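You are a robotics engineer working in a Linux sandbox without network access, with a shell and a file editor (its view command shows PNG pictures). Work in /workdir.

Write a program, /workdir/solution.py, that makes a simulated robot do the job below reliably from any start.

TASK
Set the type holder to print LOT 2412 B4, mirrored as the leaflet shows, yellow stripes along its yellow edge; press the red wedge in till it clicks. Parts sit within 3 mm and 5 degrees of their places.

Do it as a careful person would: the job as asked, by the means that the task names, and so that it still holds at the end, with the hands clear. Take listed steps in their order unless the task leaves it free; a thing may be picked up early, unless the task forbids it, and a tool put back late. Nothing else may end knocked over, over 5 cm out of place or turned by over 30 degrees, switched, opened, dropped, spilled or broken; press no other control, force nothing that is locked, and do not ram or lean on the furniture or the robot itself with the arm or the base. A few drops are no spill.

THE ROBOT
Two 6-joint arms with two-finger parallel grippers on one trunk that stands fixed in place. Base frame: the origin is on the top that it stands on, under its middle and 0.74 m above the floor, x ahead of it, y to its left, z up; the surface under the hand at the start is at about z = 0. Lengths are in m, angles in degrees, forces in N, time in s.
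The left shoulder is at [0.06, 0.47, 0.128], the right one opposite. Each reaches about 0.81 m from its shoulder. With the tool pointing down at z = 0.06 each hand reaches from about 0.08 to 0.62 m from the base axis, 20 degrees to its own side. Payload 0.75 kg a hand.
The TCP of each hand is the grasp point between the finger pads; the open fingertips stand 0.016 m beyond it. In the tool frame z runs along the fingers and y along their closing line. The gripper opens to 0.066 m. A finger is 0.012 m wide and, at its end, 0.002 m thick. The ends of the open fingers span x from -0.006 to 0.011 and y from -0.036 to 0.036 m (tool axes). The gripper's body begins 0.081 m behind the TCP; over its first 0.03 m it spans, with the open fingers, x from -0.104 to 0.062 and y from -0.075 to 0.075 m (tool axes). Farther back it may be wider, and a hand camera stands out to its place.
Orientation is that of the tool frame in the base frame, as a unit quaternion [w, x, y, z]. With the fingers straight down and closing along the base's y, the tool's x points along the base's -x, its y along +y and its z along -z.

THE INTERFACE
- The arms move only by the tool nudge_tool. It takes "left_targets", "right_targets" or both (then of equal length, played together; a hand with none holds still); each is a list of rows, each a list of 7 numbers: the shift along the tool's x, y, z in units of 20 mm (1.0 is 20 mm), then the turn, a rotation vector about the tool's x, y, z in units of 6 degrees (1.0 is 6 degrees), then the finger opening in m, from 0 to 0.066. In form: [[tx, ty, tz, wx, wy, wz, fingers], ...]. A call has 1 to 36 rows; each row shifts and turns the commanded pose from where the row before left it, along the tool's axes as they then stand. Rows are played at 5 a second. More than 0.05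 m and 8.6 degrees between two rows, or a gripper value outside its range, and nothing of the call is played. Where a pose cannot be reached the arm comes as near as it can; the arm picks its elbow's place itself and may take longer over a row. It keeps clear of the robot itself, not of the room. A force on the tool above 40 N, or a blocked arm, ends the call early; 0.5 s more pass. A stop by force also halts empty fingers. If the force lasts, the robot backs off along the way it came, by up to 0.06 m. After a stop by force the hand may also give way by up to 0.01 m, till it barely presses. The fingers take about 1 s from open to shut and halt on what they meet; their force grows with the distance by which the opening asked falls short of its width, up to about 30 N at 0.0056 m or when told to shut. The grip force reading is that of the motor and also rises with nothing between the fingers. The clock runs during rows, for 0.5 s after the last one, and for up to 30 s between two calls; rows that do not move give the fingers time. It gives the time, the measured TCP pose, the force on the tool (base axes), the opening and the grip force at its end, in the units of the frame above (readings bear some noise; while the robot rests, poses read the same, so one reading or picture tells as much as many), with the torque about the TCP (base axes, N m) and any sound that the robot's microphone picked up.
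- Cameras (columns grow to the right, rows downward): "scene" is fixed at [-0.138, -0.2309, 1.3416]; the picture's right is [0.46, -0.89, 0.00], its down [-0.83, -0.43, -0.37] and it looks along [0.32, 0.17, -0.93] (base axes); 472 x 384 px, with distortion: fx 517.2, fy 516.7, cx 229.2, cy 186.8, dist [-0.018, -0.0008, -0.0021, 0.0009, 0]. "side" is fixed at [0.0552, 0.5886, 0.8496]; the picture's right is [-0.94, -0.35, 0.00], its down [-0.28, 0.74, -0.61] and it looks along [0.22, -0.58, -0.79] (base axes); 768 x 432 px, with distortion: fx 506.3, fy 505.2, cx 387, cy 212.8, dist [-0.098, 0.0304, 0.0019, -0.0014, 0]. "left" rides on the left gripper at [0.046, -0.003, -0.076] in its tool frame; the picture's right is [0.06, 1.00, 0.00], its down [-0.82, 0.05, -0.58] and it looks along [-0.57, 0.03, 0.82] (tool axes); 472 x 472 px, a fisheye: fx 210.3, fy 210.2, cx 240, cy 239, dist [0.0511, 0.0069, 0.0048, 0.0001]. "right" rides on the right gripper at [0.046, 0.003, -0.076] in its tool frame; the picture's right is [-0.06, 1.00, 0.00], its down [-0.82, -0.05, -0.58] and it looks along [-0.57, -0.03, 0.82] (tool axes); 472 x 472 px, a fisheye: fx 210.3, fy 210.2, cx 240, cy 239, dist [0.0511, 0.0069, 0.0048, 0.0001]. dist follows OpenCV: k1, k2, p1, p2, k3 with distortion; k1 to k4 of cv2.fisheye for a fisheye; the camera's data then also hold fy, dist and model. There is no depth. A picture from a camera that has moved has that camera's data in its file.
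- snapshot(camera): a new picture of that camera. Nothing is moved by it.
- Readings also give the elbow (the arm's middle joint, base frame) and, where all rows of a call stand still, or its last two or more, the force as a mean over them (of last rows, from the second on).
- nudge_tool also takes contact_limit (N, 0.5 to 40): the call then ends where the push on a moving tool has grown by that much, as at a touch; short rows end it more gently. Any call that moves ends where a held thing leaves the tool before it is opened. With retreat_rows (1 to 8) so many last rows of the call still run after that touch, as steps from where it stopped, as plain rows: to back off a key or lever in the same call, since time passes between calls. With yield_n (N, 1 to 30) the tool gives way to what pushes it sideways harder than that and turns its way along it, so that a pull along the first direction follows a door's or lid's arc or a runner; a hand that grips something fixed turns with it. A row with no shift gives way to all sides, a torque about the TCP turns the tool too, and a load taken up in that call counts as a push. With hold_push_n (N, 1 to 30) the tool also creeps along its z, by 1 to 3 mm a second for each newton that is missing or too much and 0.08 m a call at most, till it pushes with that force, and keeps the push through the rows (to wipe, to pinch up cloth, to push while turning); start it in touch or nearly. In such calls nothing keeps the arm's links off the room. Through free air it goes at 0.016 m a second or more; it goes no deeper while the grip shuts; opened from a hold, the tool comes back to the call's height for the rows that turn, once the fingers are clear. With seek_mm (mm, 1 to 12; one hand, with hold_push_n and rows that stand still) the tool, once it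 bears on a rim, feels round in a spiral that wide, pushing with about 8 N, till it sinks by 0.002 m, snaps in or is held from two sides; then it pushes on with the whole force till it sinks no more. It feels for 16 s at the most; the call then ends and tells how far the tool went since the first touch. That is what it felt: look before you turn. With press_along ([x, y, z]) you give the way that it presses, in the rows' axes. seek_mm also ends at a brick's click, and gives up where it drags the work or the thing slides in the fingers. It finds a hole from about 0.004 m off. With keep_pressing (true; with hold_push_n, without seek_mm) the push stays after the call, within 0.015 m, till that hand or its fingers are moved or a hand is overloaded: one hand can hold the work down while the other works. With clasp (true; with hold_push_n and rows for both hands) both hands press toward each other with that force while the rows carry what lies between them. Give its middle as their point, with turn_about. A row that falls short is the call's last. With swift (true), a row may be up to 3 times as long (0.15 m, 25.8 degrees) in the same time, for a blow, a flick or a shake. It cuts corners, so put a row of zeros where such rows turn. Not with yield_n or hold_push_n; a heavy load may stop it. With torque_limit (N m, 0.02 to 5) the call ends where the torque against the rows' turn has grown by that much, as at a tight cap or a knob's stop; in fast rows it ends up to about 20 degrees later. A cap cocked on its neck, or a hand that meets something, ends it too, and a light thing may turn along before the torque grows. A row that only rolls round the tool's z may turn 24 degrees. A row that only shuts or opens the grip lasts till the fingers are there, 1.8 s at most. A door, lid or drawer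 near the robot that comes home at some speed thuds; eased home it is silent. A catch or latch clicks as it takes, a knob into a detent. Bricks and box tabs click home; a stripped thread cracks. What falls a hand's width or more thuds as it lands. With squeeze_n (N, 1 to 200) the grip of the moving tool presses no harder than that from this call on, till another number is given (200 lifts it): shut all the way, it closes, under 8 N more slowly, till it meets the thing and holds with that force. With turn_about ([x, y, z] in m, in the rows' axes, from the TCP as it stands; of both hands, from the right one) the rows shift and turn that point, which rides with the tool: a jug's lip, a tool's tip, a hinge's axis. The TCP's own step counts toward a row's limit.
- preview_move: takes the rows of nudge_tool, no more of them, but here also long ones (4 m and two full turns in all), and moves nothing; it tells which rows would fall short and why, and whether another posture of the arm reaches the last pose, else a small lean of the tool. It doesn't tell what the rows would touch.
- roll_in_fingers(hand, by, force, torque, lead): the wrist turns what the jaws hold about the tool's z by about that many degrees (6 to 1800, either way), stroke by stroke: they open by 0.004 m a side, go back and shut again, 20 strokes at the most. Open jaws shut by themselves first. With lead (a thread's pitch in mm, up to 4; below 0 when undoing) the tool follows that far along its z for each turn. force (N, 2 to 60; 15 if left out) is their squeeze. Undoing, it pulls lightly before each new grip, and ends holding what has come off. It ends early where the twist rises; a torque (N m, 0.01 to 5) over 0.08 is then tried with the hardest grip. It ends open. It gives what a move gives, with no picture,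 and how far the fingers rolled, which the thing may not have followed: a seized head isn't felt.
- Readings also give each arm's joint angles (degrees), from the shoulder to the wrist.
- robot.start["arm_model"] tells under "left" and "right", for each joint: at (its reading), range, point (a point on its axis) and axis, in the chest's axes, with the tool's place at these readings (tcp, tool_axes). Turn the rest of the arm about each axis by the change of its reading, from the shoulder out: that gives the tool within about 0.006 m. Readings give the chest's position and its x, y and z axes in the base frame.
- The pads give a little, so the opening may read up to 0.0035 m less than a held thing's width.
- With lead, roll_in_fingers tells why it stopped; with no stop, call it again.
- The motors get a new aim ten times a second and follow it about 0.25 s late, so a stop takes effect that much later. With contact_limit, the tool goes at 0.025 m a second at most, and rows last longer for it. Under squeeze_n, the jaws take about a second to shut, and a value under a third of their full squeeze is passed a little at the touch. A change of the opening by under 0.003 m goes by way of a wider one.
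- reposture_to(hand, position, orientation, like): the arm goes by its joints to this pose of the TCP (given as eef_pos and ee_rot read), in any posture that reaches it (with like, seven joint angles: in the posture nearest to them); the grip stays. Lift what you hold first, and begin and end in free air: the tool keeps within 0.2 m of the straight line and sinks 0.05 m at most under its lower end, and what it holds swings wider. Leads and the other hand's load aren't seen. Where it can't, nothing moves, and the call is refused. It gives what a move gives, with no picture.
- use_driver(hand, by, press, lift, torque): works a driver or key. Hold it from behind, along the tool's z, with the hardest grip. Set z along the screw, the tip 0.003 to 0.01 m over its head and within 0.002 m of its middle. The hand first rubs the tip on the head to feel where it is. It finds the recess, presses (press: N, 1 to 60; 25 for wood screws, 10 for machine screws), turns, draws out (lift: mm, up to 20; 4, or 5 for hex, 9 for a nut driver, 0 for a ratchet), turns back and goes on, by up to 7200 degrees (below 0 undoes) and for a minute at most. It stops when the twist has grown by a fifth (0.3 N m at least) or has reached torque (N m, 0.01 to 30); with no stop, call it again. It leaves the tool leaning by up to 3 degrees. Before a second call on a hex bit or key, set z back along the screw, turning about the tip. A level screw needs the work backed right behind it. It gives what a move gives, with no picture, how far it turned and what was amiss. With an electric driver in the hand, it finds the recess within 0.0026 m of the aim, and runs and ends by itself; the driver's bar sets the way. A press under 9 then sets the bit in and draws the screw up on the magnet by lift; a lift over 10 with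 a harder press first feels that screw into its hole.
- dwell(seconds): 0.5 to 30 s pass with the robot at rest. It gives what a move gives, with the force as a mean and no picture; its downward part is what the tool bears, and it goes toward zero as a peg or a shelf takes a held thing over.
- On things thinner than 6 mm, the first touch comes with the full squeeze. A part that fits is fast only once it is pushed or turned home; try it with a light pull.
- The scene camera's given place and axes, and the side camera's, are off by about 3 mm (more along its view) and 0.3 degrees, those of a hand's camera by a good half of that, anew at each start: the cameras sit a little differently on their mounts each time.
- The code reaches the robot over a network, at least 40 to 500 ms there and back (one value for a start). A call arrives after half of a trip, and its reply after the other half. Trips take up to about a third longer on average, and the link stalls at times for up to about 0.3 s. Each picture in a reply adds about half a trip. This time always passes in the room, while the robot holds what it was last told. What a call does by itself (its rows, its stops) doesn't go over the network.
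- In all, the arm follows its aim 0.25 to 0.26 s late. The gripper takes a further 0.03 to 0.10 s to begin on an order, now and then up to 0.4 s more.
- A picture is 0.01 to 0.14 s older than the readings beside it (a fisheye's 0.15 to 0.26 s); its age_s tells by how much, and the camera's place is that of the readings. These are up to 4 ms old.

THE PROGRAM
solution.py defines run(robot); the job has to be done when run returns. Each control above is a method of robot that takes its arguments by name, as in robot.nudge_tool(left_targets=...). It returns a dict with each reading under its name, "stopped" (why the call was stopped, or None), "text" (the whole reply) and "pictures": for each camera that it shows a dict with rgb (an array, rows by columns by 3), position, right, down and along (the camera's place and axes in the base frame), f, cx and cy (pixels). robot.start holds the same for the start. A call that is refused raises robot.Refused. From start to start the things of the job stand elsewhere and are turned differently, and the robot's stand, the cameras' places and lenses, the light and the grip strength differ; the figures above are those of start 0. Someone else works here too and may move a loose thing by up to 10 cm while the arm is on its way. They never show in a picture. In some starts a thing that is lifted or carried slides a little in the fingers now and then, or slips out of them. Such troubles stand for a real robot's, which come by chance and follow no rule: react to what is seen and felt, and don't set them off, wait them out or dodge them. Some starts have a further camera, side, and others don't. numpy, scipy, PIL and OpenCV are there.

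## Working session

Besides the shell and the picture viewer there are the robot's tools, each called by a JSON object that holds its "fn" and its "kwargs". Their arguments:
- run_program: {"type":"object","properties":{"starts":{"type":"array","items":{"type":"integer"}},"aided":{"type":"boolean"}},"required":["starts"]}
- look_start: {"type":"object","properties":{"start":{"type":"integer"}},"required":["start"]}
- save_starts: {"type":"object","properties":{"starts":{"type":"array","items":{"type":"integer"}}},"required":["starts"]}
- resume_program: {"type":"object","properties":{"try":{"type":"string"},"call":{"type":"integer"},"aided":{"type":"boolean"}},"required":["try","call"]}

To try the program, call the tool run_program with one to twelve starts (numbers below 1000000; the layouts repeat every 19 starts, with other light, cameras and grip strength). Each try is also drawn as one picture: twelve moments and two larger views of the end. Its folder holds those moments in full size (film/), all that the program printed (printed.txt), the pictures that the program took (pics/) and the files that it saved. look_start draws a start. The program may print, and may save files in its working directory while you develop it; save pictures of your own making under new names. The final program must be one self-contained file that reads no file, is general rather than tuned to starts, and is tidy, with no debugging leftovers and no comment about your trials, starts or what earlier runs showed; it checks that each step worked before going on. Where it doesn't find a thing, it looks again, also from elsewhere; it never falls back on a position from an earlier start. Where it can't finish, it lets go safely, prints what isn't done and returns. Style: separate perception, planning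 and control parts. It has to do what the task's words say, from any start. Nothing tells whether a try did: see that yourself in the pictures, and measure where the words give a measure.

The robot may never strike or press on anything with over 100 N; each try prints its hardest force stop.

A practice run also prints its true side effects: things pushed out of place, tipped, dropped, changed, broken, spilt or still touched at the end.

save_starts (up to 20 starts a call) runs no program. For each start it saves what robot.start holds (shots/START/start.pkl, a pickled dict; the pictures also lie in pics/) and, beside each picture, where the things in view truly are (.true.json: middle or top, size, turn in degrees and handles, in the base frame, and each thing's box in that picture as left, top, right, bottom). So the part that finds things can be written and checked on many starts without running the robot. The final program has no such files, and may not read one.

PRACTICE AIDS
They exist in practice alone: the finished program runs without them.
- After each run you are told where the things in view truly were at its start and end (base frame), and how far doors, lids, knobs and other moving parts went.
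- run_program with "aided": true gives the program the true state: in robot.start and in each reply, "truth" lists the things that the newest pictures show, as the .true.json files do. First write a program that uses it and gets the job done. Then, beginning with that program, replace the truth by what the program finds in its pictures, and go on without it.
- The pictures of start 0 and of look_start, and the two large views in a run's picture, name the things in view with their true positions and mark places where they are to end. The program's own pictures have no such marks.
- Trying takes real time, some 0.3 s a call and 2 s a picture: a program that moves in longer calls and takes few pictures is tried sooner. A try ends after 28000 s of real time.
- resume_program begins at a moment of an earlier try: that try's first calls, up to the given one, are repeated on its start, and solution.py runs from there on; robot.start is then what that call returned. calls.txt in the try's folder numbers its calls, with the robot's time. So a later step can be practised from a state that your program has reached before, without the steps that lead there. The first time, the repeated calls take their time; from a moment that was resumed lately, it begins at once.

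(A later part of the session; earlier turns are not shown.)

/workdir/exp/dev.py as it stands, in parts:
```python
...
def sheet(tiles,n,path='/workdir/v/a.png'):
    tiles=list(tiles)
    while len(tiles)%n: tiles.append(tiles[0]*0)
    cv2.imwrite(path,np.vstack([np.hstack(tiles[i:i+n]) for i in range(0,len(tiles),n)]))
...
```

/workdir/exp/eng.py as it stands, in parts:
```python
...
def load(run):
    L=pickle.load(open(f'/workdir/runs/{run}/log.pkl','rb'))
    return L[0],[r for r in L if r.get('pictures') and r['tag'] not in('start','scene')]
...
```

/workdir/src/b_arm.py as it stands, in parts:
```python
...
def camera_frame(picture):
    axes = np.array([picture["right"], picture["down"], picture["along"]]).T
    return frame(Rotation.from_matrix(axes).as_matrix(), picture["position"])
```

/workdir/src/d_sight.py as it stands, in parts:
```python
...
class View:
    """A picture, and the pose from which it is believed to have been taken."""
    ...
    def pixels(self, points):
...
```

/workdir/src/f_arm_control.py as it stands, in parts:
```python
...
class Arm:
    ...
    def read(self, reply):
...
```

```bash
cd /workdir; cat src/ee_map.py src/f_arm_control.py; cat exp/dev.py exp/x2.py
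```

```text
# ---------------------------------------------------------------- perception: map and calibration

LEVEL = [0, 1, 2, 5]


@dataclass(eq=False)
class Thing:
    """Something that rests level. `pose` is the mean of all pictures, `latest` what the newest one says."""
    form: Form
    pose: np.ndarray
    anchor: np.ndarray
    doubt: np.ndarray
    latest: np.ndarray
    reading: np.ndarray = None
    clarity: float = 0.0
    nearest: float = np.inf
    misses: int = 0

    @property
    def label(self):
        if self.form.kind != "type":
            return self.form.kind
        return None if self.reading is None else GLYPHS[self.reading.argmax()]

    @property
    def box(self):
        return self.form.box(self.latest)


@dataclass(eq=False)
class Look:
    """A hand camera's picture in the calibration. `slip` is what the arm's model leaves unexplained."""
    model: Kinematics
    joints: np.ndarray
    slip: np.ndarray = field(default_factory=lambda: np.zeros(6))
    ties: list = field(default_factory=list)

    def camera(self):
        return stepped(self.model.camera(self.joints)[0], self.slip)


class Calibration:
    """Finds the arms' errors and the things' places that best agree with all pictures."""

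    SLIP = spread(0.4, 0.12)

    def __init__(self, models):
        self.looks = []
        self.index = {model: np.arange(18) + 18 * k for k, model in enumerate(models)}
        self.models = models
        self.covariance = np.diag(np.tile(Kinematics.ERROR_SPREAD, len(models)) ** 2)

    def doubt(self, look):
        """Deviation of the camera's place and of its angle, as the model tells them."""
        slope, index = look.model.camera(look.joints)[1], self.index[look.model]
        variance = np.diag(slope @ self.covariance[np.ix_(index, index)] @ slope.T + self.SLIP)
        return np.sqrt(variance[:3].mean()), np.sqrt(variance[3:].mean())

    @staticmethod
    def noise(sighting):
        floor = spread(0.15, 0.1) if sighting.form is HOLDER else spread(0.2 + 1.5 * sighting.distance, 1)
        return np.linalg.inv(sighting.weight) + floor

    def agrees(self, look, thing, sighting):
        """Whether a sighting can be of this thing, unmoved."""
        if thing not in self.index:
            return True
        camera, slope = look.model.camera(look.joints)
        relative = inverse(camera) @ thing.pose
        miss, lever = difference(sighting.seen, relative), -step_map(relative)
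        rows, index = np.hstack([lever @ slope, np.eye(6)[:, LEVEL]]), np.r_[self.index[look.model], self.index[thing]]
        scatter = rows @ self.covariance[np.ix_(index, index)] @ rows.T + lever @ self.SLIP @ lever.T + self.noise(sighting)
        scatter += spread(0.6, 0.5) if thing.form is HOLDER else spread(1.2, 2.5)
        return miss @ np.linalg.solve(scatter, miss) < 25

    def tie(self, look, thing, sighting):
        if not look.ties:
            self.looks.append(look)
        look.ties.append([thing, sighting.seen, np.linalg.inv(self.noise(sighting)), True])

    def solve(self, rounds):
        things = list(dict.fromkeys(tie[0] for look in self.looks for tie in look.ties))
        size = 18 * len(self.models)
        for items, count in (things, 4), (self.looks, 6):
            self.index.update({item: size + count * k + np.arange(count) for k, item in enumerate(items)})
            size += count * len(items)
        for _ in range(rounds):
            matrix, pull = self.equations(things, size)
            step = -np.linalg.solve(matrix, pull)
            for model in self.models:
                model.errors = model.errors + step[self.index[model]]
            for look in self.looks:
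                look.slip = look.slip + step[self.index[look]]
            for thing in things:
                thing.pose = stepped(thing.pose, np.eye(6)[:, LEVEL] @ step[self.index[thing]])
        self.covariance = np.linalg.inv(matrix)

    def equations(self, things, size):
        """Normal equations. A tie counts less the worse it fits, but in full the first time."""
        matrix, pull = np.zeros((size, size)), np.zeros(size)
        priors = [(model, model.errors, Kinematics.ERROR_SPREAD ** 2) for model in self.models]
        priors += [(look, look.slip, np.diag(self.SLIP)) for look in self.looks]
        priors += [(thing, difference(thing.anchor, thing.pose)[LEVEL], thing.doubt ** 2) for thing in things]
        for item, miss, variance in priors:
            matrix[self.index[item], self.index[item]] = 1 / variance
            pull[self.index[item]] = miss / variance
        for look in self.looks:
            camera, slope = look.model.camera(look.joints)
            back, slope = inverse(stepped(camera, look.slip)), np.hstack([slope, np.eye(6)])
            for tie in look.ties:
                thing, seen, weight, fresh = tie
                relative = back @ thing.pose
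                miss = difference(seen, relative)
                weight, tie[3] = weight if fresh else weight / (1 + miss @ weight @ miss / 12), False
                rows = np.hstack([-step_map(relative) @ slope, np.eye(6)[:, LEVEL]])
                index = np.concatenate([self.index[look.model], self.index[look], self.index[thing]])
                matrix[index[:, None], index] += rows.T @ weight @ rows
                pull[index] += rows.T @ weight @ miss
        return matrix, pull


def levelled(sighting, camera, near, doubt):
    """The pose at the height of `near` and without tilt that best agrees with a sighting."""
    free = [0, 1, 5]
    miss = difference(camera @ sighting.seen, near)
    matrix = sighting.weight[np.ix_(free, free)] + np.diag(1 / doubt[[0, 1, 3]] ** 2)
    x, y, yaw = -np.linalg.solve(matrix, (sighting.weight @ miss)[free])
    return near @ flat_frame(x, y, 0, yaw)


# ---------------------------------------------------------------- control: one arm

class Arm:
    """Drives one arm in joint space and makes up for the way its soft joints trail their command."""

    LAG = np.array([0.12, 0.9, 0.42, 0.25, 0.22, 0.15]) * DEG
    STIFFNESS = np.array([150.0, 265.0, 250.0, 100.0, 100.0, 30.0])

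    def __init__(self, robot, hand):
        self.robot, self.hand = robot, hand
        self.model = Kinematics(robot.start, hand)
        self.lag, self.bias, self.way = self.LAG.copy(), np.zeros(6), np.zeros(6)
        self.opening = 0.066
        self.read(robot.start)
        self.command = self.joints.copy()

    def read(self, reply):
        w, x, y, z = reply[self.hand + "_ee_rot"]
        pose = frame(Rotation.from_quat([x, y, z, w]).as_matrix(), reply[self.hand + "_eef_pos"])
        coarse = np.radians(reply[self.hand + "_joint angles"])[[0, 1, 3, 4, 5, 6]]
        fine = self.model.nominal_joints(pose, coarse)
        self.joints = coarse if fine is None else fine
        self.width = reply[self.hand + "_width"]
        self.force = np.array(reply[self.hand + "_ft_force"])
        self.reply = reply

    @property
    def pose(self):
        return self.model.pose(self.joints)

    def play(self, commands):
        """Sends commanded joint angles as rows. Returns whether all of them were played."""
        for first in range(0, len(commands), 36):
            part = commands[first:first + 36]
            poses = [self.model.nominal(joints) for joints in [self.command] + part]
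            steps = [difference(a, b) for a, b in zip(poses, poses[1:])]
            rows = [(step[:3] / 0.02).tolist() + (step[3:] / (6 * DEG)).tolist() + [self.opening] for step in steps]
            self.read(self.robot.nudge_tool(**{self.hand + "_targets": rows}))
            self.command = part[-1]
            if self.reply["stopped"]:
                self.command, self.way = self.joints + self.bias, np.zeros(6)
                return False
        return True

    def between(self, start, end, stride):
        """Commands on the joint-space line from start to end, at most `stride` apart."""
        count = 1
        while True:
            commands = [start + (end - start) * (i / count) for i in range(count + 1)]
            poses = [self.model.nominal(joints) for joints in commands]
            steps = np.array([difference(a, b) for a, b in zip(poses, poses[1:])])
            excess = max(np.linalg.norm(steps[:, :3], axis=1).max() / stride,
                         np.linalg.norm(steps[:, 3:], axis=1).max() / (8.3 * DEG))
            if excess <= 1:
                return commands[1:]
            count = max(count + 1, int(count * excess))

    def follow(self, route, free=True, rest=1):
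        """Moves through (joints, stride) legs. In free air, the end shows how far each joint trails."""
        commands, command, joints, before = [], self.command, self.joints, self.way.copy()
        start = joints
        for goal, stride in route:
            way = np.where(np.abs(goal - joints) > 0.06 * DEG, np.sign(goal - joints), 0)
            taken_up = command + np.abs(way) * (way - self.way) * self.lag
            end = np.where(way != 0, goal + self.bias + way * self.lag, command)
            if np.abs(taken_up - command).max() > 0.1 * DEG:
                commands += self.between(command, taken_up, 0.045)
            commands += self.between(taken_up, end, stride)
            command, start, joints, self.way = end, joints, goal, np.where(way != 0, way, self.way)
        if not self.play(commands + [command] * rest):
            return False
        if free:
            surprise = np.where(way != 0, command - self.joints - self.bias - way * self.lag, 0)
            turned = (way * before < 0) & (np.abs(joints - start).max() < 12 * DEG) & (len(route) == 1)
            lag = np.clip(self.lag + 0.25 * turned * way * surprise, 0.4 * self.LAG, 1.8 * self.LAG)
            self.bias += surprise - way * (lag - self.lag)
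            self.lag = lag
        return True

    def bear(self, force):
        """Changes the force that the tool puts on what it touches, without steering it aside."""
        change = self.model.jacobian(self.joints)[:3].T @ force / self.STIFFNESS
        end = self.command + change
        return self.play(self.between(self.command, end, 0.004) + [end])

    def set_fingers(self, opening, rows=1):
        self.opening = float(opening)
        return self.play([self.command] * rows)
import pickle,json,glob,time,os,sys
for f in sorted(glob.glob('/workdir/src/[a-e]_*.py')): exec(compile(open(f).read(),f,'exec'))
np.set_printoptions(precision=2,suppress=True,linewidth=200)
NAMES={'letter l':'L','letter o':'O','letter t':'T','letter b':'B','figure one':'1','figure two':'2','figure four':'4','figure three':'3','figure five':'5','figure seven':'7','figure eight':'8','brass':'space','lock':'wedge'}
def label(t):
    for k,v in NAMES.items():
        if t['name'].startswith(k+' '): return v
def tpose(t):
    T=flat_frame(*t['centre'][:2],t['foot_top_z'][0],t['yaw']*DEG)
    return T@frame(None,(0,-0.037,0)) if 'holder' in t['name'] else T
def quatpose(r,h):
    w,x,y,z=r[h+'_ee_rot']; return frame(Rotation.from_quat([x,y,z,w]).as_matrix(),r[h+'_eef_pos'])
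def data005():
    if not os.path.exists('/workdir/exp/d005.pkl'):
        import subprocess; subprocess.run(['python3','-c','''
import sys; sys.path.insert(0,'/workdir/exp')
from errmodel import *
st,V,obj,D=prep('005_start0'); pickle.dump((st,[dict(pic=p.p,T=p.T,M=p.M,w=p.w,truth=p.r['truth'],hand=p.h,q=p.q,good=p.n>=3 and p.rms<.5) for p in V]),open('/workdir/exp/d005.pkl','wb'))'''],cwd='/workdir')
    return pickle.load(open('/workdir/exp/d005.pkl','rb'))
def alltruth(i):
    out=[]
    for f in glob.glob(f'/workdir/shots/{i}/pics/*.true.json'):
        for t in json.load(open(f))['things']:
            if not any(t['name']==o['name'] and t['centre']==o['centre'] for o in out): out.append(t)
    return out
def draw(view,pic,sightings,k=2,crop=(0,330)):
    im=cv2.resize(pic['rgb'][crop[0]:crop[1],:,::-1],None,fx=k,fy=k,interpolation=cv2.INTER_CUBIC)
    for s in sightings:
        i,_=s.form.edges_from(apply(inverse(s.pose),view.eye)); P=apply(s.pose,s.form.points[i]); ok=view.shows(P); uv=(view.pixels(P)[ok]-(0,crop[0])+.5)*k-.5
        for u in uv: cv2.circle(im,tuple((u*8).astype(int)),6,(255,0,255),-1,cv2.LINE_AA,3)
        if len(uv): cv2.putText(im,f"{GLYPHS[s.reading.argmax()] if s.reading is not None else s.form.kind[:2]}{'' if s.form.rest=='upright' else s.form.rest} {s.merit:.2f}",tuple((uv.max(0)).astype(int)),0,.45,(255,0,0),1)
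    return im
def sheet(tiles,n,path='/workdir/v/a.png'):
    tiles=list(tiles)
    while len(tiles)%n: tiles.append(tiles[0]*0)
    cv2.imwrite(path,np.vstack([np.hstack(tiles[i:i+n]) for i in range(0,len(tiles),n)]))
def holder_boxes(H): return [span((-104,-27,0),(104,27,22)).placed(H),span((-9,25,0),(9,102,22)).placed(H)]
for f in('a_geom','b_arm','f_arm_control'): exec(open(f'/workdir/src/{f}.py').read())
import pickle
np.set_printoptions(precision=2,suppress=True,linewidth=200)
LOG=[]
def save(): pickle.dump(LOG,open('log.pkl','wb'))
DOWN=np.diag([-1.,1,-1])
class A(Arm):
    def play(s,c):
        r=super().play(c); LOG.append(dict(s.reply,c=s.command,q=s.joints,tag=getattr(s,'tag',''),hand=s.hand))
        extra=[l for l in s.reply['text'].split('\n') if not l.startswith(('t:','left','right','chest'))]
        if extra: print('TEXT',extra,[k for k in s.reply if not k.startswith(('left','right','chest'))])
        return r
    def go(s,T,tag='',stride=0.04,free=True,ref=None):
        s.tag=tag; g=s.model.joints_for(T); s.follow([(g,stride)],free); s.show(tag,T if ref is None else ref)
    def show(s,tag,T): print(tag,s.reply['t'],'e',(s.pose[:3,3]-T[:3,3])/MM,'F',s.force,'c-q-b',(s.command-s.joints-s.bias)/DEG,'lag',s.lag/DEG)
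    def snap(s,tag='',name=None):
        r=s.robot.snapshot(camera=s.hand); LOG.append(dict(r,tag=tag,hand=s.hand,state=s.reply,q=s.joints,pose=s.pose))
        s.truth=r.get('truth',[])
        for t in s.truth:
            if name and t['name'] in name and np.linalg.norm(np.array(t['centre'])-s.pose[:3,3])<0.2: print('   ',tag,t['name'],t['centre'],t['yaw'],t['tilt'],t['foot_top_z'])
    def find(s,name):
        t=min((t for t in s.truth if t['name']==name),key=lambda t:np.linalg.norm(np.array(t['centre'])-s.pose[:3,3]))
        T=flat_frame(*t['centre'][:2],t['foot_top_z'][0],t['yaw']*DEG)
        return T@frame(None,(0,-0.037,0)) if 'holder' in name else T
def tool(T,tip,flip=0): return T@frame(turn(Z*np.pi*flip)@DOWN,(0,0,tip+0.016))@frame(None,(-0.003,0,0))
```

View /workdir/start0/pics/000_scene.png

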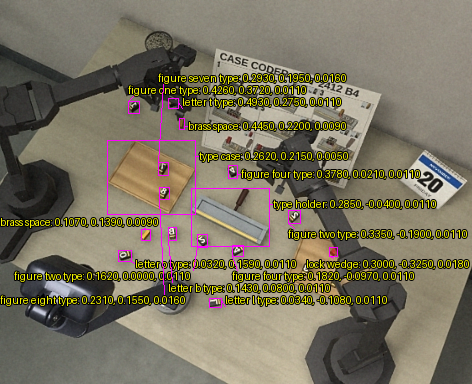

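View /workdir/start0/pics/000_right.png

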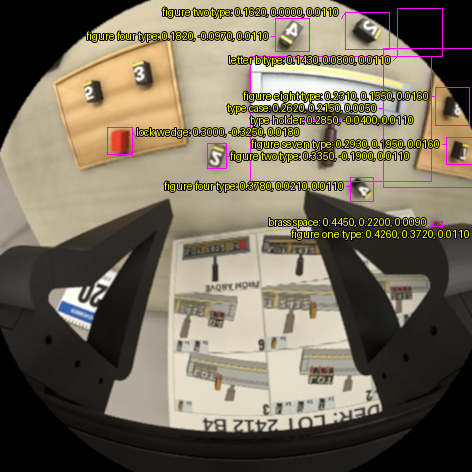

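```bash
cd /workdir; cat solution.py; cat exp/lay.py exp/t10.py exp/t1.py; ls runs/006_start0 runs/008_start0; python3 -c "
import json;print(json.load(open('shots/5/pics/000_scene.true.json')))" | head -c 3000
```

```text
exec(open('/workdir/exp/x2.py').read())
def run(robot):
    try: body(robot)
    finally: save()
def body(robot):
    old=pickle.load(open('/workdir/runs/006_start0/log.pkl','rb'))
    class F: pass
    f=F(); f.start=old[0]; f.nudge_tool=robot.nudge_tool; f.snapshot=robot.snapshot
    R=A(f,'right'); R.model.errors=pickle.load(open('/workdir/exp/err0.pkl','rb'))['right']; last=[r for r in old if 'c' in r][-1]; R.read(last); R.command=last['c']
    R.set_fingers(0.042); R.snap('look')
    name='lock wedge'; tip=0.014; x=-0.081; N=[name,'type holder']
    P=R.find(name)
    for z in(0.06,0.025,0.01,0): R.go(moved(tool(P,tip),Z*z),'down',0.04 if z>0.02 else 0.006)
    R.set_fingers(0.0); R.snap('gripped',[name]); G=inverse(R.find(name))@R.pose
    R.go(moved(R.pose,Z*0.07),'lift',0.015)
    H=R.find('type holder'); S=H@frame(None,(x,0,0.022))@G; side=H[:3,1]
    R.go(moved(S,Z*0.04),'over'); R.snap('over',N)
    for z in(0.02,0.01,0.004): R.go(moved(S,Z*z+side*0.003),'glide',0.005)
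    R.snap('rim',N)
    for z in(2,0,-1,-2,-3,-3,-4,-2,0,-2): R.go(moved(S,Z*z*MM+side*0.003),f'touch{z}',0.002,False,S)
    R.snap('touch',N)
    for y in(1.5,0,-1.5,-3,-4.5,-6,-7.5):
        R.go(moved(S,-Z*0.002+side*y*MM),f'slide{y}',0.001,False,S)
        if R.pose[2,3]<S[2,3]-0.0015: break
    R.snap('slid',N); S=moved(S,side*(side@(R.pose-S)[:3,3]))
    for z in(-5,-7,-9): R.go(moved(S,Z*z*MM),f'in{z}',0.002,False,S)
    R.snap('in',N)
    for fz in(10,14,18,22,26,30,34):
        R.bear(0.8*(R.force*[.5,.5,1]-Z*fz)); R.show(f'press{fz}',S)
        if fz in(18,26,34): R.snap('press',N)
    for fz in(15,0,0,-4,-6):
        R.bear(0.8*(R.force*[.5,.5,1]-Z*fz)); R.show(f'ease{fz}',S)
    R.snap('eased',N)
import pickle,json,glob,cv2,numpy as np
ims=[]
for i in range(19):
    s=pickle.load(open(f'shots/{i}/start.pkl','rb')); p=s['pictures']['scene']
    print(i,p['rgb'].shape,np.round(p['position'],2),round(p['f']),list(s['pictures']), s['pictures']['left']['rgb'].shape, round(s['pictures']['left']['f']),np.round(s['left_eef_pos'],2),np.round(s['right_eef_pos'],2))
    im=p['rgb'][...,::-1].copy(); im=cv2.resize(im,(472,384)); cv2.putText(im,str(i),(5,20),0,.7,(0,0,255),2); ims.append(im)
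ims.append(ims[0]*0)
cv2.imwrite('v/a.png',np.vstack([np.hstack(ims[i:i+4]) for i in range(0,12,4)]))
cv2.imwrite('v/b.png',np.vstack([np.hstack(ims[i:i+4]) for i in range(12,20,4)]))
exec(open('/workdir/exp/dev.py').read())
tiles=[]; tot=[0,0,0,0]; LF={}; E=[]
for i in range(19):
    s=pickle.load(open(f'shots/{i}/start.pkl','rb')); ALL=alltruth(i); H=[tpose(t) for t in ALL if 'holder' in t['name']][0]
    sv=View(s['pictures']['scene'],camera_frame(s['pictures']['scene'])); LF[i]=find_leaflet([sv],flat_frame(.47,0,0,-90*DEG),.12,(37,9))[1]
    for h in('left','right'):
        p=s['pictures'][h]; C=camera_frame(p); v=View(p,C,(8*MM,3*DEG),inverse(quatpose(s,h))@C,.066); v.screens=leaflet_boxes(LF[i]@frame(None,(0,-.02,0)))
        t0=time.time(); g=coarse_holder(v,[]); hs=find_holder(v,None,[]); msg=[]
        vis=v.shows(apply(H,HOLDER.points)).mean()
        (print(i,h[0],end=' ') or (lambda *a,**k:0))(i,h[0],f'vis {vis:.2f}',None if g is None else difference(H,g)[[0,1,5]]/[MM,MM,DEG],hs and (difference(H,hs.pose)/([MM]*3+[DEG]*3),round(hs.support,2),round(hs.marked,2)),round(time.time()-t0,2),end=' ')
        if hs is None: print(); continue
        v.pose=H@inverse(hs.pose)@v.pose; v.doubt=(3*MM,1*DEG); sc=holder_boxes(H); S=find_pieces(v,sc); used=set(); hs.pose=H
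        for t in ALL:
            if not label(t): continue
            T=tpose(t); m=[s for s in S if np.linalg.norm((s.pose-T)[:2,3])<0.016]; c=T[:3,3]+Z*.01; r=np.linalg.norm(c-v.eye)
            vis=v.shows(apply(T,np.array(list(itertools.product((-.008,.008),(-.014,.014),(0,.022))))),None,sc).all() and r<SIGHT-.01 and (v.eye-c)[2]>.6*r
            if m:
                q=m[0]; used.add(id(q)); g=GLYPHS[q.reading.argmax()] if q.reading is not None else q.form.kind
                if g!=label(t) or q.form.rest!='upright': msg.append(f'WRONG {label(t)}{"(lying)" if t["tilt"] else ""}->{g} {q.form.rest} r={r:.2f} m={q.merit:.2f}'); tot[1]+=1
                else: tot[0]+=1; E.append((q.form.kind,q.support,q.weakest))
            if vis and (not m or g!=label(t)):
                B=blobs(v,sc); b=min(B,key=lambda b:np.linalg.norm(b[0]-c)); k='type' if len(label(t))==1 else label(t); q=fit_edges(v,FORMS[k][0],T,placing_doubt(v,c),screens=sc); F=q.pose@frame(None,2*q.form.middle); fc,gr=face_tints(v,q.form,q.pose)
                rd=read_face(v,F); print('\n   ',label(t),'blob',round(np.linalg.norm(b[0]-c)*1000),b[1],'face',[(round(a,2),round(difference(T,g)[5]/DEG)) for a,g in coarse_faces(v,T[:3,3],.017)],'sup',round(q.support,2),round(q.weakest,2),'read',rd and rd[0].max().round(2),striped(v,F),np.median(fc,0),np.percentile(fc[:,1],75).round(2),np.median(gr,0))
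            if m: pass
            elif vis: msg.append(f'MISS {label(t)} r={r:.2f}'); tot[2]+=1
        for q in S:
            if id(q) not in used: msg.append(f'FALSE {q.form.kind} {q.form.rest} {q.pose[:3,3]} m={q.merit:.2f}'); tot[3]+=1
        if msg: tiles.append(draw(v,p,S+[hs],1.3,(0,300))); cv2.putText(tiles[-1],f'{i}{h[0]}',(2,22),0,.7,(255,255,255))
print(tot); sheet(tiles[:12],3); pickle.dump(LF,open('exp/leaflets.pkl','wb'))
for k in FORMS: print(k,np.percentile([e[1:] for e in E if e[0]==k],[0,10,50],axis=0).T)
exec(open('/workdir/exp/dev.py').read())
st,V=data005(); ALL=list({(t['name'],tuple(t['centre'])):t for d in V for t in d['truth']}.values()); tot=[0,0,0,0]; E=[]; t0=time.time(); tiles=[]; n=0
H0=[tpose(t) for t in V[0]['truth'] if 'holder' in t['name']][0]
for j,d in enumerate(V):
    if not d['good'] or j%2: continue
    v=View(d['pic'],d['T'],(1*MM,.2*DEG),d['M'],d['w']); H=[tpose(t) for t in d['truth'] if 'holder' in t['name']]; sc=holder_boxes(H[0] if H else H0)+[span((440,-330,0),(700,150,30))]
    S=find_pieces(v,sc); n+=1; used=set(); msg=[]
    for t in ALL:
        if not label(t): continue
        T=tpose(t); m=[s for s in S if np.linalg.norm((s.pose-T)[:2,3])<0.012]; c=T[:3,3]+Z*.01; r=np.linalg.norm(c-v.eye)
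        vis=v.shows(apply(T,np.array(list(itertools.product((-.008,.008),(-.014,.014),(0,.022))))),None,sc).all() and r<SIGHT-.01 and (v.eye-c)[2]>.57*r
        if m:
            s=m[0]; used.add(id(s)); g=GLYPHS[s.reading.argmax()] if s.reading is not None else s.form.kind; e=difference(T,s.pose)
            if not s.form.directed: e[5]=wrap(2*e[5])/2
            if g!=label(t) or s.form.rest!='upright': msg.append(f'WRONG {label(t)}->{g} {s.form.rest} r={r:.2f} m={s.merit:.2f}'); tot[1]+=1
            else: tot[0]+=1; E.append((s.form.kind,r,*e[:3]/MM,e[5]/DEG,s.support,s.weakest,*(np.sort(s.reading)[-2:] if s.reading is not None else (0,0))))
        elif vis: msg.append(f'MISS {label(t)} r={r:.2f}'); tot[2]+=1
    for s in S:
        if id(s) not in used: msg.append(f'FALSE {s.form.kind} {s.form.rest} {s.pose[:3,3]} m={s.merit:.2f}'); tot[3]+=1
    if msg: print(j,msg); tiles.append(draw(v,d['pic'],S,1.3))
print(tot,(time.time()-t0)/n)
for k in FORMS:
    for lo,hi in((0,.17),(.17,.27),(.27,.4)):
        e=np.array([x[2:] for x in E if x[0]==k and lo<x[1]<=hi])
        if len(e): print(k,hi,len(e),'mean',e.mean(0),'sd',e.std(0)[:4],'min',e.min(0)[4:])
if tiles: sheet(tiles[:9],3)
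runs/006_start0:
calls.txt
film
film.png
log.pkl
pics
printed.txt
solution.py

runs/008_start0:
calls.txt
film
film.png
log.pkl
pics
printed.txt
solution.py
{'time_s': 0.0, 'things': [{'name': 'type holder', 'centre': [0.33, 0.008, 0.011], 'size': [0.206, 0.127, 0.022], 'yaw': -177.0, 'tilt': 0, 'foot_top_z': [0.0, 0.022], 'box': [191, 141, 239, 211]}, {'name': 'letter l type', 'centre': [0.087, -0.114, 0.011], 'size': [0.016, 0.028, 0.022], 'yaw': -138.0, 'tilt': 0, 'foot_top_z': [0.0, 0.022], 'box': [264, 245, 275, 258]}, {'name': 'letter o type', 'centre': [0.305, 0.104, 0.011], 'size': [0.016, 0.028, 0.022], 'yaw': 82.0, 'tilt': 0, 'foot_top_z': [0.0, 0.022], 'box': [181, 178, 188, 190]}, {'name': 'letter t type', 'centre': [0.201, 0.315, 0.008], 'size': [0.016, 0.028, 0.022], 'yaw': 38.0, 'tilt': 90, 'foot_top_z': [0.0, 0.016], 'box': [104, 219, 117, 231]}, {'name': 'brass space', 'centre': [0.107, 0.212, 0.009], 'size': [0.01, 0.028, 0.018], 'yaw': 60.0, 'tilt': 0, 'foot_top_z': [0.0, 0.018], 'box': [145, 250, 153, 261]}, {'name': 'figure two type', 'centre': [0.397, -0.277, 0.016], 'size': [0.016, 0.028, 0.022], 'yaw': 179.0, 'tilt': 0, 'foot_top_z': [0.005, 0.027], 'box': [306, 140, 317, 148]}, {'name': 'figure four type', 'centre': [0.386, -0.437, 0.011], 'size': [0.016, 0.028, 0.022], 'yaw': 166.0, 'tilt': 0, 'foot_top_z': [0.0, 0.022], 'box': [360, 140, 372, 148]}, {'name': 'figure one type', 'centre': [0.447, 0.223, 0.011], 'size': [0.016, 0.028, 0.022], 'yaw': -39.0, 'tilt': 0, 'foot_top_z': [0.0, 0.022]}, {'name': 'figure two type', 'centre': [0.323, -0.358, 0.011], 'size': [0.016, 0.028, 0.022], 'yaw': -133.0, 'tilt': 0, 'foot_top_z': [0.0, 0.022], 'box': [338, 159, 349, 172]}, {'name': 'brass space', 'centre': [0.196, 0.105, 0.009], 'size': [0.01, 0.028,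 0.018], 'yaw': 21.0, 'tilt': 0, 'foot_top_z': [0.0, 0.018], 'box': [181, 216, 191, 225]}, {'name': 'letter b type', 'centre': [0.134, 0.06, 0.011], 'size': [0.016, 0.028, 0.022], 'yaw': 12.0, 'tilt': 0, 'foot_top_z': [0.0, 0.022], 'box': [198, 235, 210, 245]}, {'name': 'figure four type', 'centre': [0.401, -0.361, 0.011], 'size': [0.016, 0.028, 0.022], 'yaw': 145.0, 'tilt': 0, 'foot_top_z': [0.0, 0.022], 'box': [334, 136, 346, 147]}, {'name': 'lock wedge', 'centre': [0.134, -0.306, 0.013], 'size': [0.016, 0.028, 0.025], 'yaw': -175.0, 'tilt': 0, 'foot_top_z': [0.0, 0.025], 'box': [331, 224, 343, 234]}, {'name': 'figure five type', 'centre': [0.327, -0.224, 0.016], 'size': [0.016, 0.028, 0.022], 'yaw': -93.0, 'tilt': 0, 'foot_top_z': [0.005, 0.027], 'box': [294, 162, 301, 173]}, {'name': 'type case', 'centre': [0.359, -0.205, 0.005], 'size': [0.2, 0.15, 0.01], 'yaw': -93.0, 'tilt': 0, 'foot_top_z': [0.0, 0.01], 'box': [254, 135, 327, 184]}, {'name': 'figure three type', 'centre': [0.331, -0.144, 0.016], 'size': [0.016, 0.028, 0.022], 'yaw': -93.0, 'tilt': 0, 'foot_top_z': [0.005, 0.027], 'box': [266, 162, 273, 174]}]}
```

```bash
cd /workdir; cat > exp/h0.py <<'E'
exec(open('/workdir/exp/dev.py').read())
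T=[]
for r in('006','008'):
    L=pickle.load(open(f'runs/{r}_start0/log.pkl','rb'))
    for i,e in enumerate(L):
        if 'state' in e and 'pictures' in e:
            w=e['state'][e['hand']+'_width']; print(r,i,e['tag'],e['hand'],round(w,4),end=' | ')
            if w<0.03 and e['tag'] in('over','rim','in','gripped','lifted','hover'):
                im=cv2.resize(e['pictures'][e['hand']]['rgb'][60:300,120:360,::-1],None,fx=1.5,fy=1.5,interpolation=cv2.INTER_CUBIC); cv2.putText(im,f"{r} {i} {e['tag']}",(3,15),0,.5,(0,0,255)); T.append(im)
sheet(T[:12],4)
# top-down mosaics of the scene pictures
M=[]
for i in range(19):
    s=pickle.load(open(f'shots/{i}/start.pkl','rb')); p=s['pictures']['scene']; v=View(p,camera_frame(p))
    x,y=np.meshgrid(np.arange(.95,.3,-.004),np.arange(.9,-.9,-.004),indexing='ij'); uv=v.pixels(np.dstack([x,y,0*x])).astype(np.float32)
    im=cv2.remap(p['rgb'][...,::-1],uv,None,cv2.INTER_LINEAR)
    for xx in(.5,.6,.7): cv2.line(im,(0,int((.95-xx)/.004)),(450,int((.95-xx)/.004)),(0,0,255) if xx==.6 else (0,255,0),1)
    cv2.putText(im,str(i),(3,15),0,.5,(0,0,255)); M.append(im)
sheet(M,3,'v/b.png')
E
python3 exp/h0.py
```

```text
006 64 look right 0.0661 | 006 66 above right 0.05 | 006 73 down right 0.05 | 006 75 gripped right 0.0269 | 006 77 lifted right 0.0269 | 006 79 over right 0.0269 | 006 83 rim right 0.0269 | 006 85 in right 0.0269 | 006 87 in2 right 0.0269 | 006 89 slide right 0.0269 | 006 91 slide right 0.0269 | 006 93 slide right 0.0269 | 006 95 slide right 0.0269 | 006 97 open right 0.0395 | 006 99 up right 0.0399 | 006 101 via right 0.0399 | 006 103 above right 0.05 | 006 108 down right 0.05 | 006 110 gripped right 0.0 | 006 112 lifted right 0.0 | 008 1 look right 0.042 | 008 7 gripped right 0.0269 | 008 10 over right 0.0269 | 008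 14 rim right 0.0269 | 008 25 touch right 0.0269 | 008 31 slid right 0.0269 | 008 35 in right 0.0269 | 008 39 press right 0.0269 | 008 42 press right 0.0269 | 008 45 press right 0.0269 | 008 51 eased right 0.0269 | 
```

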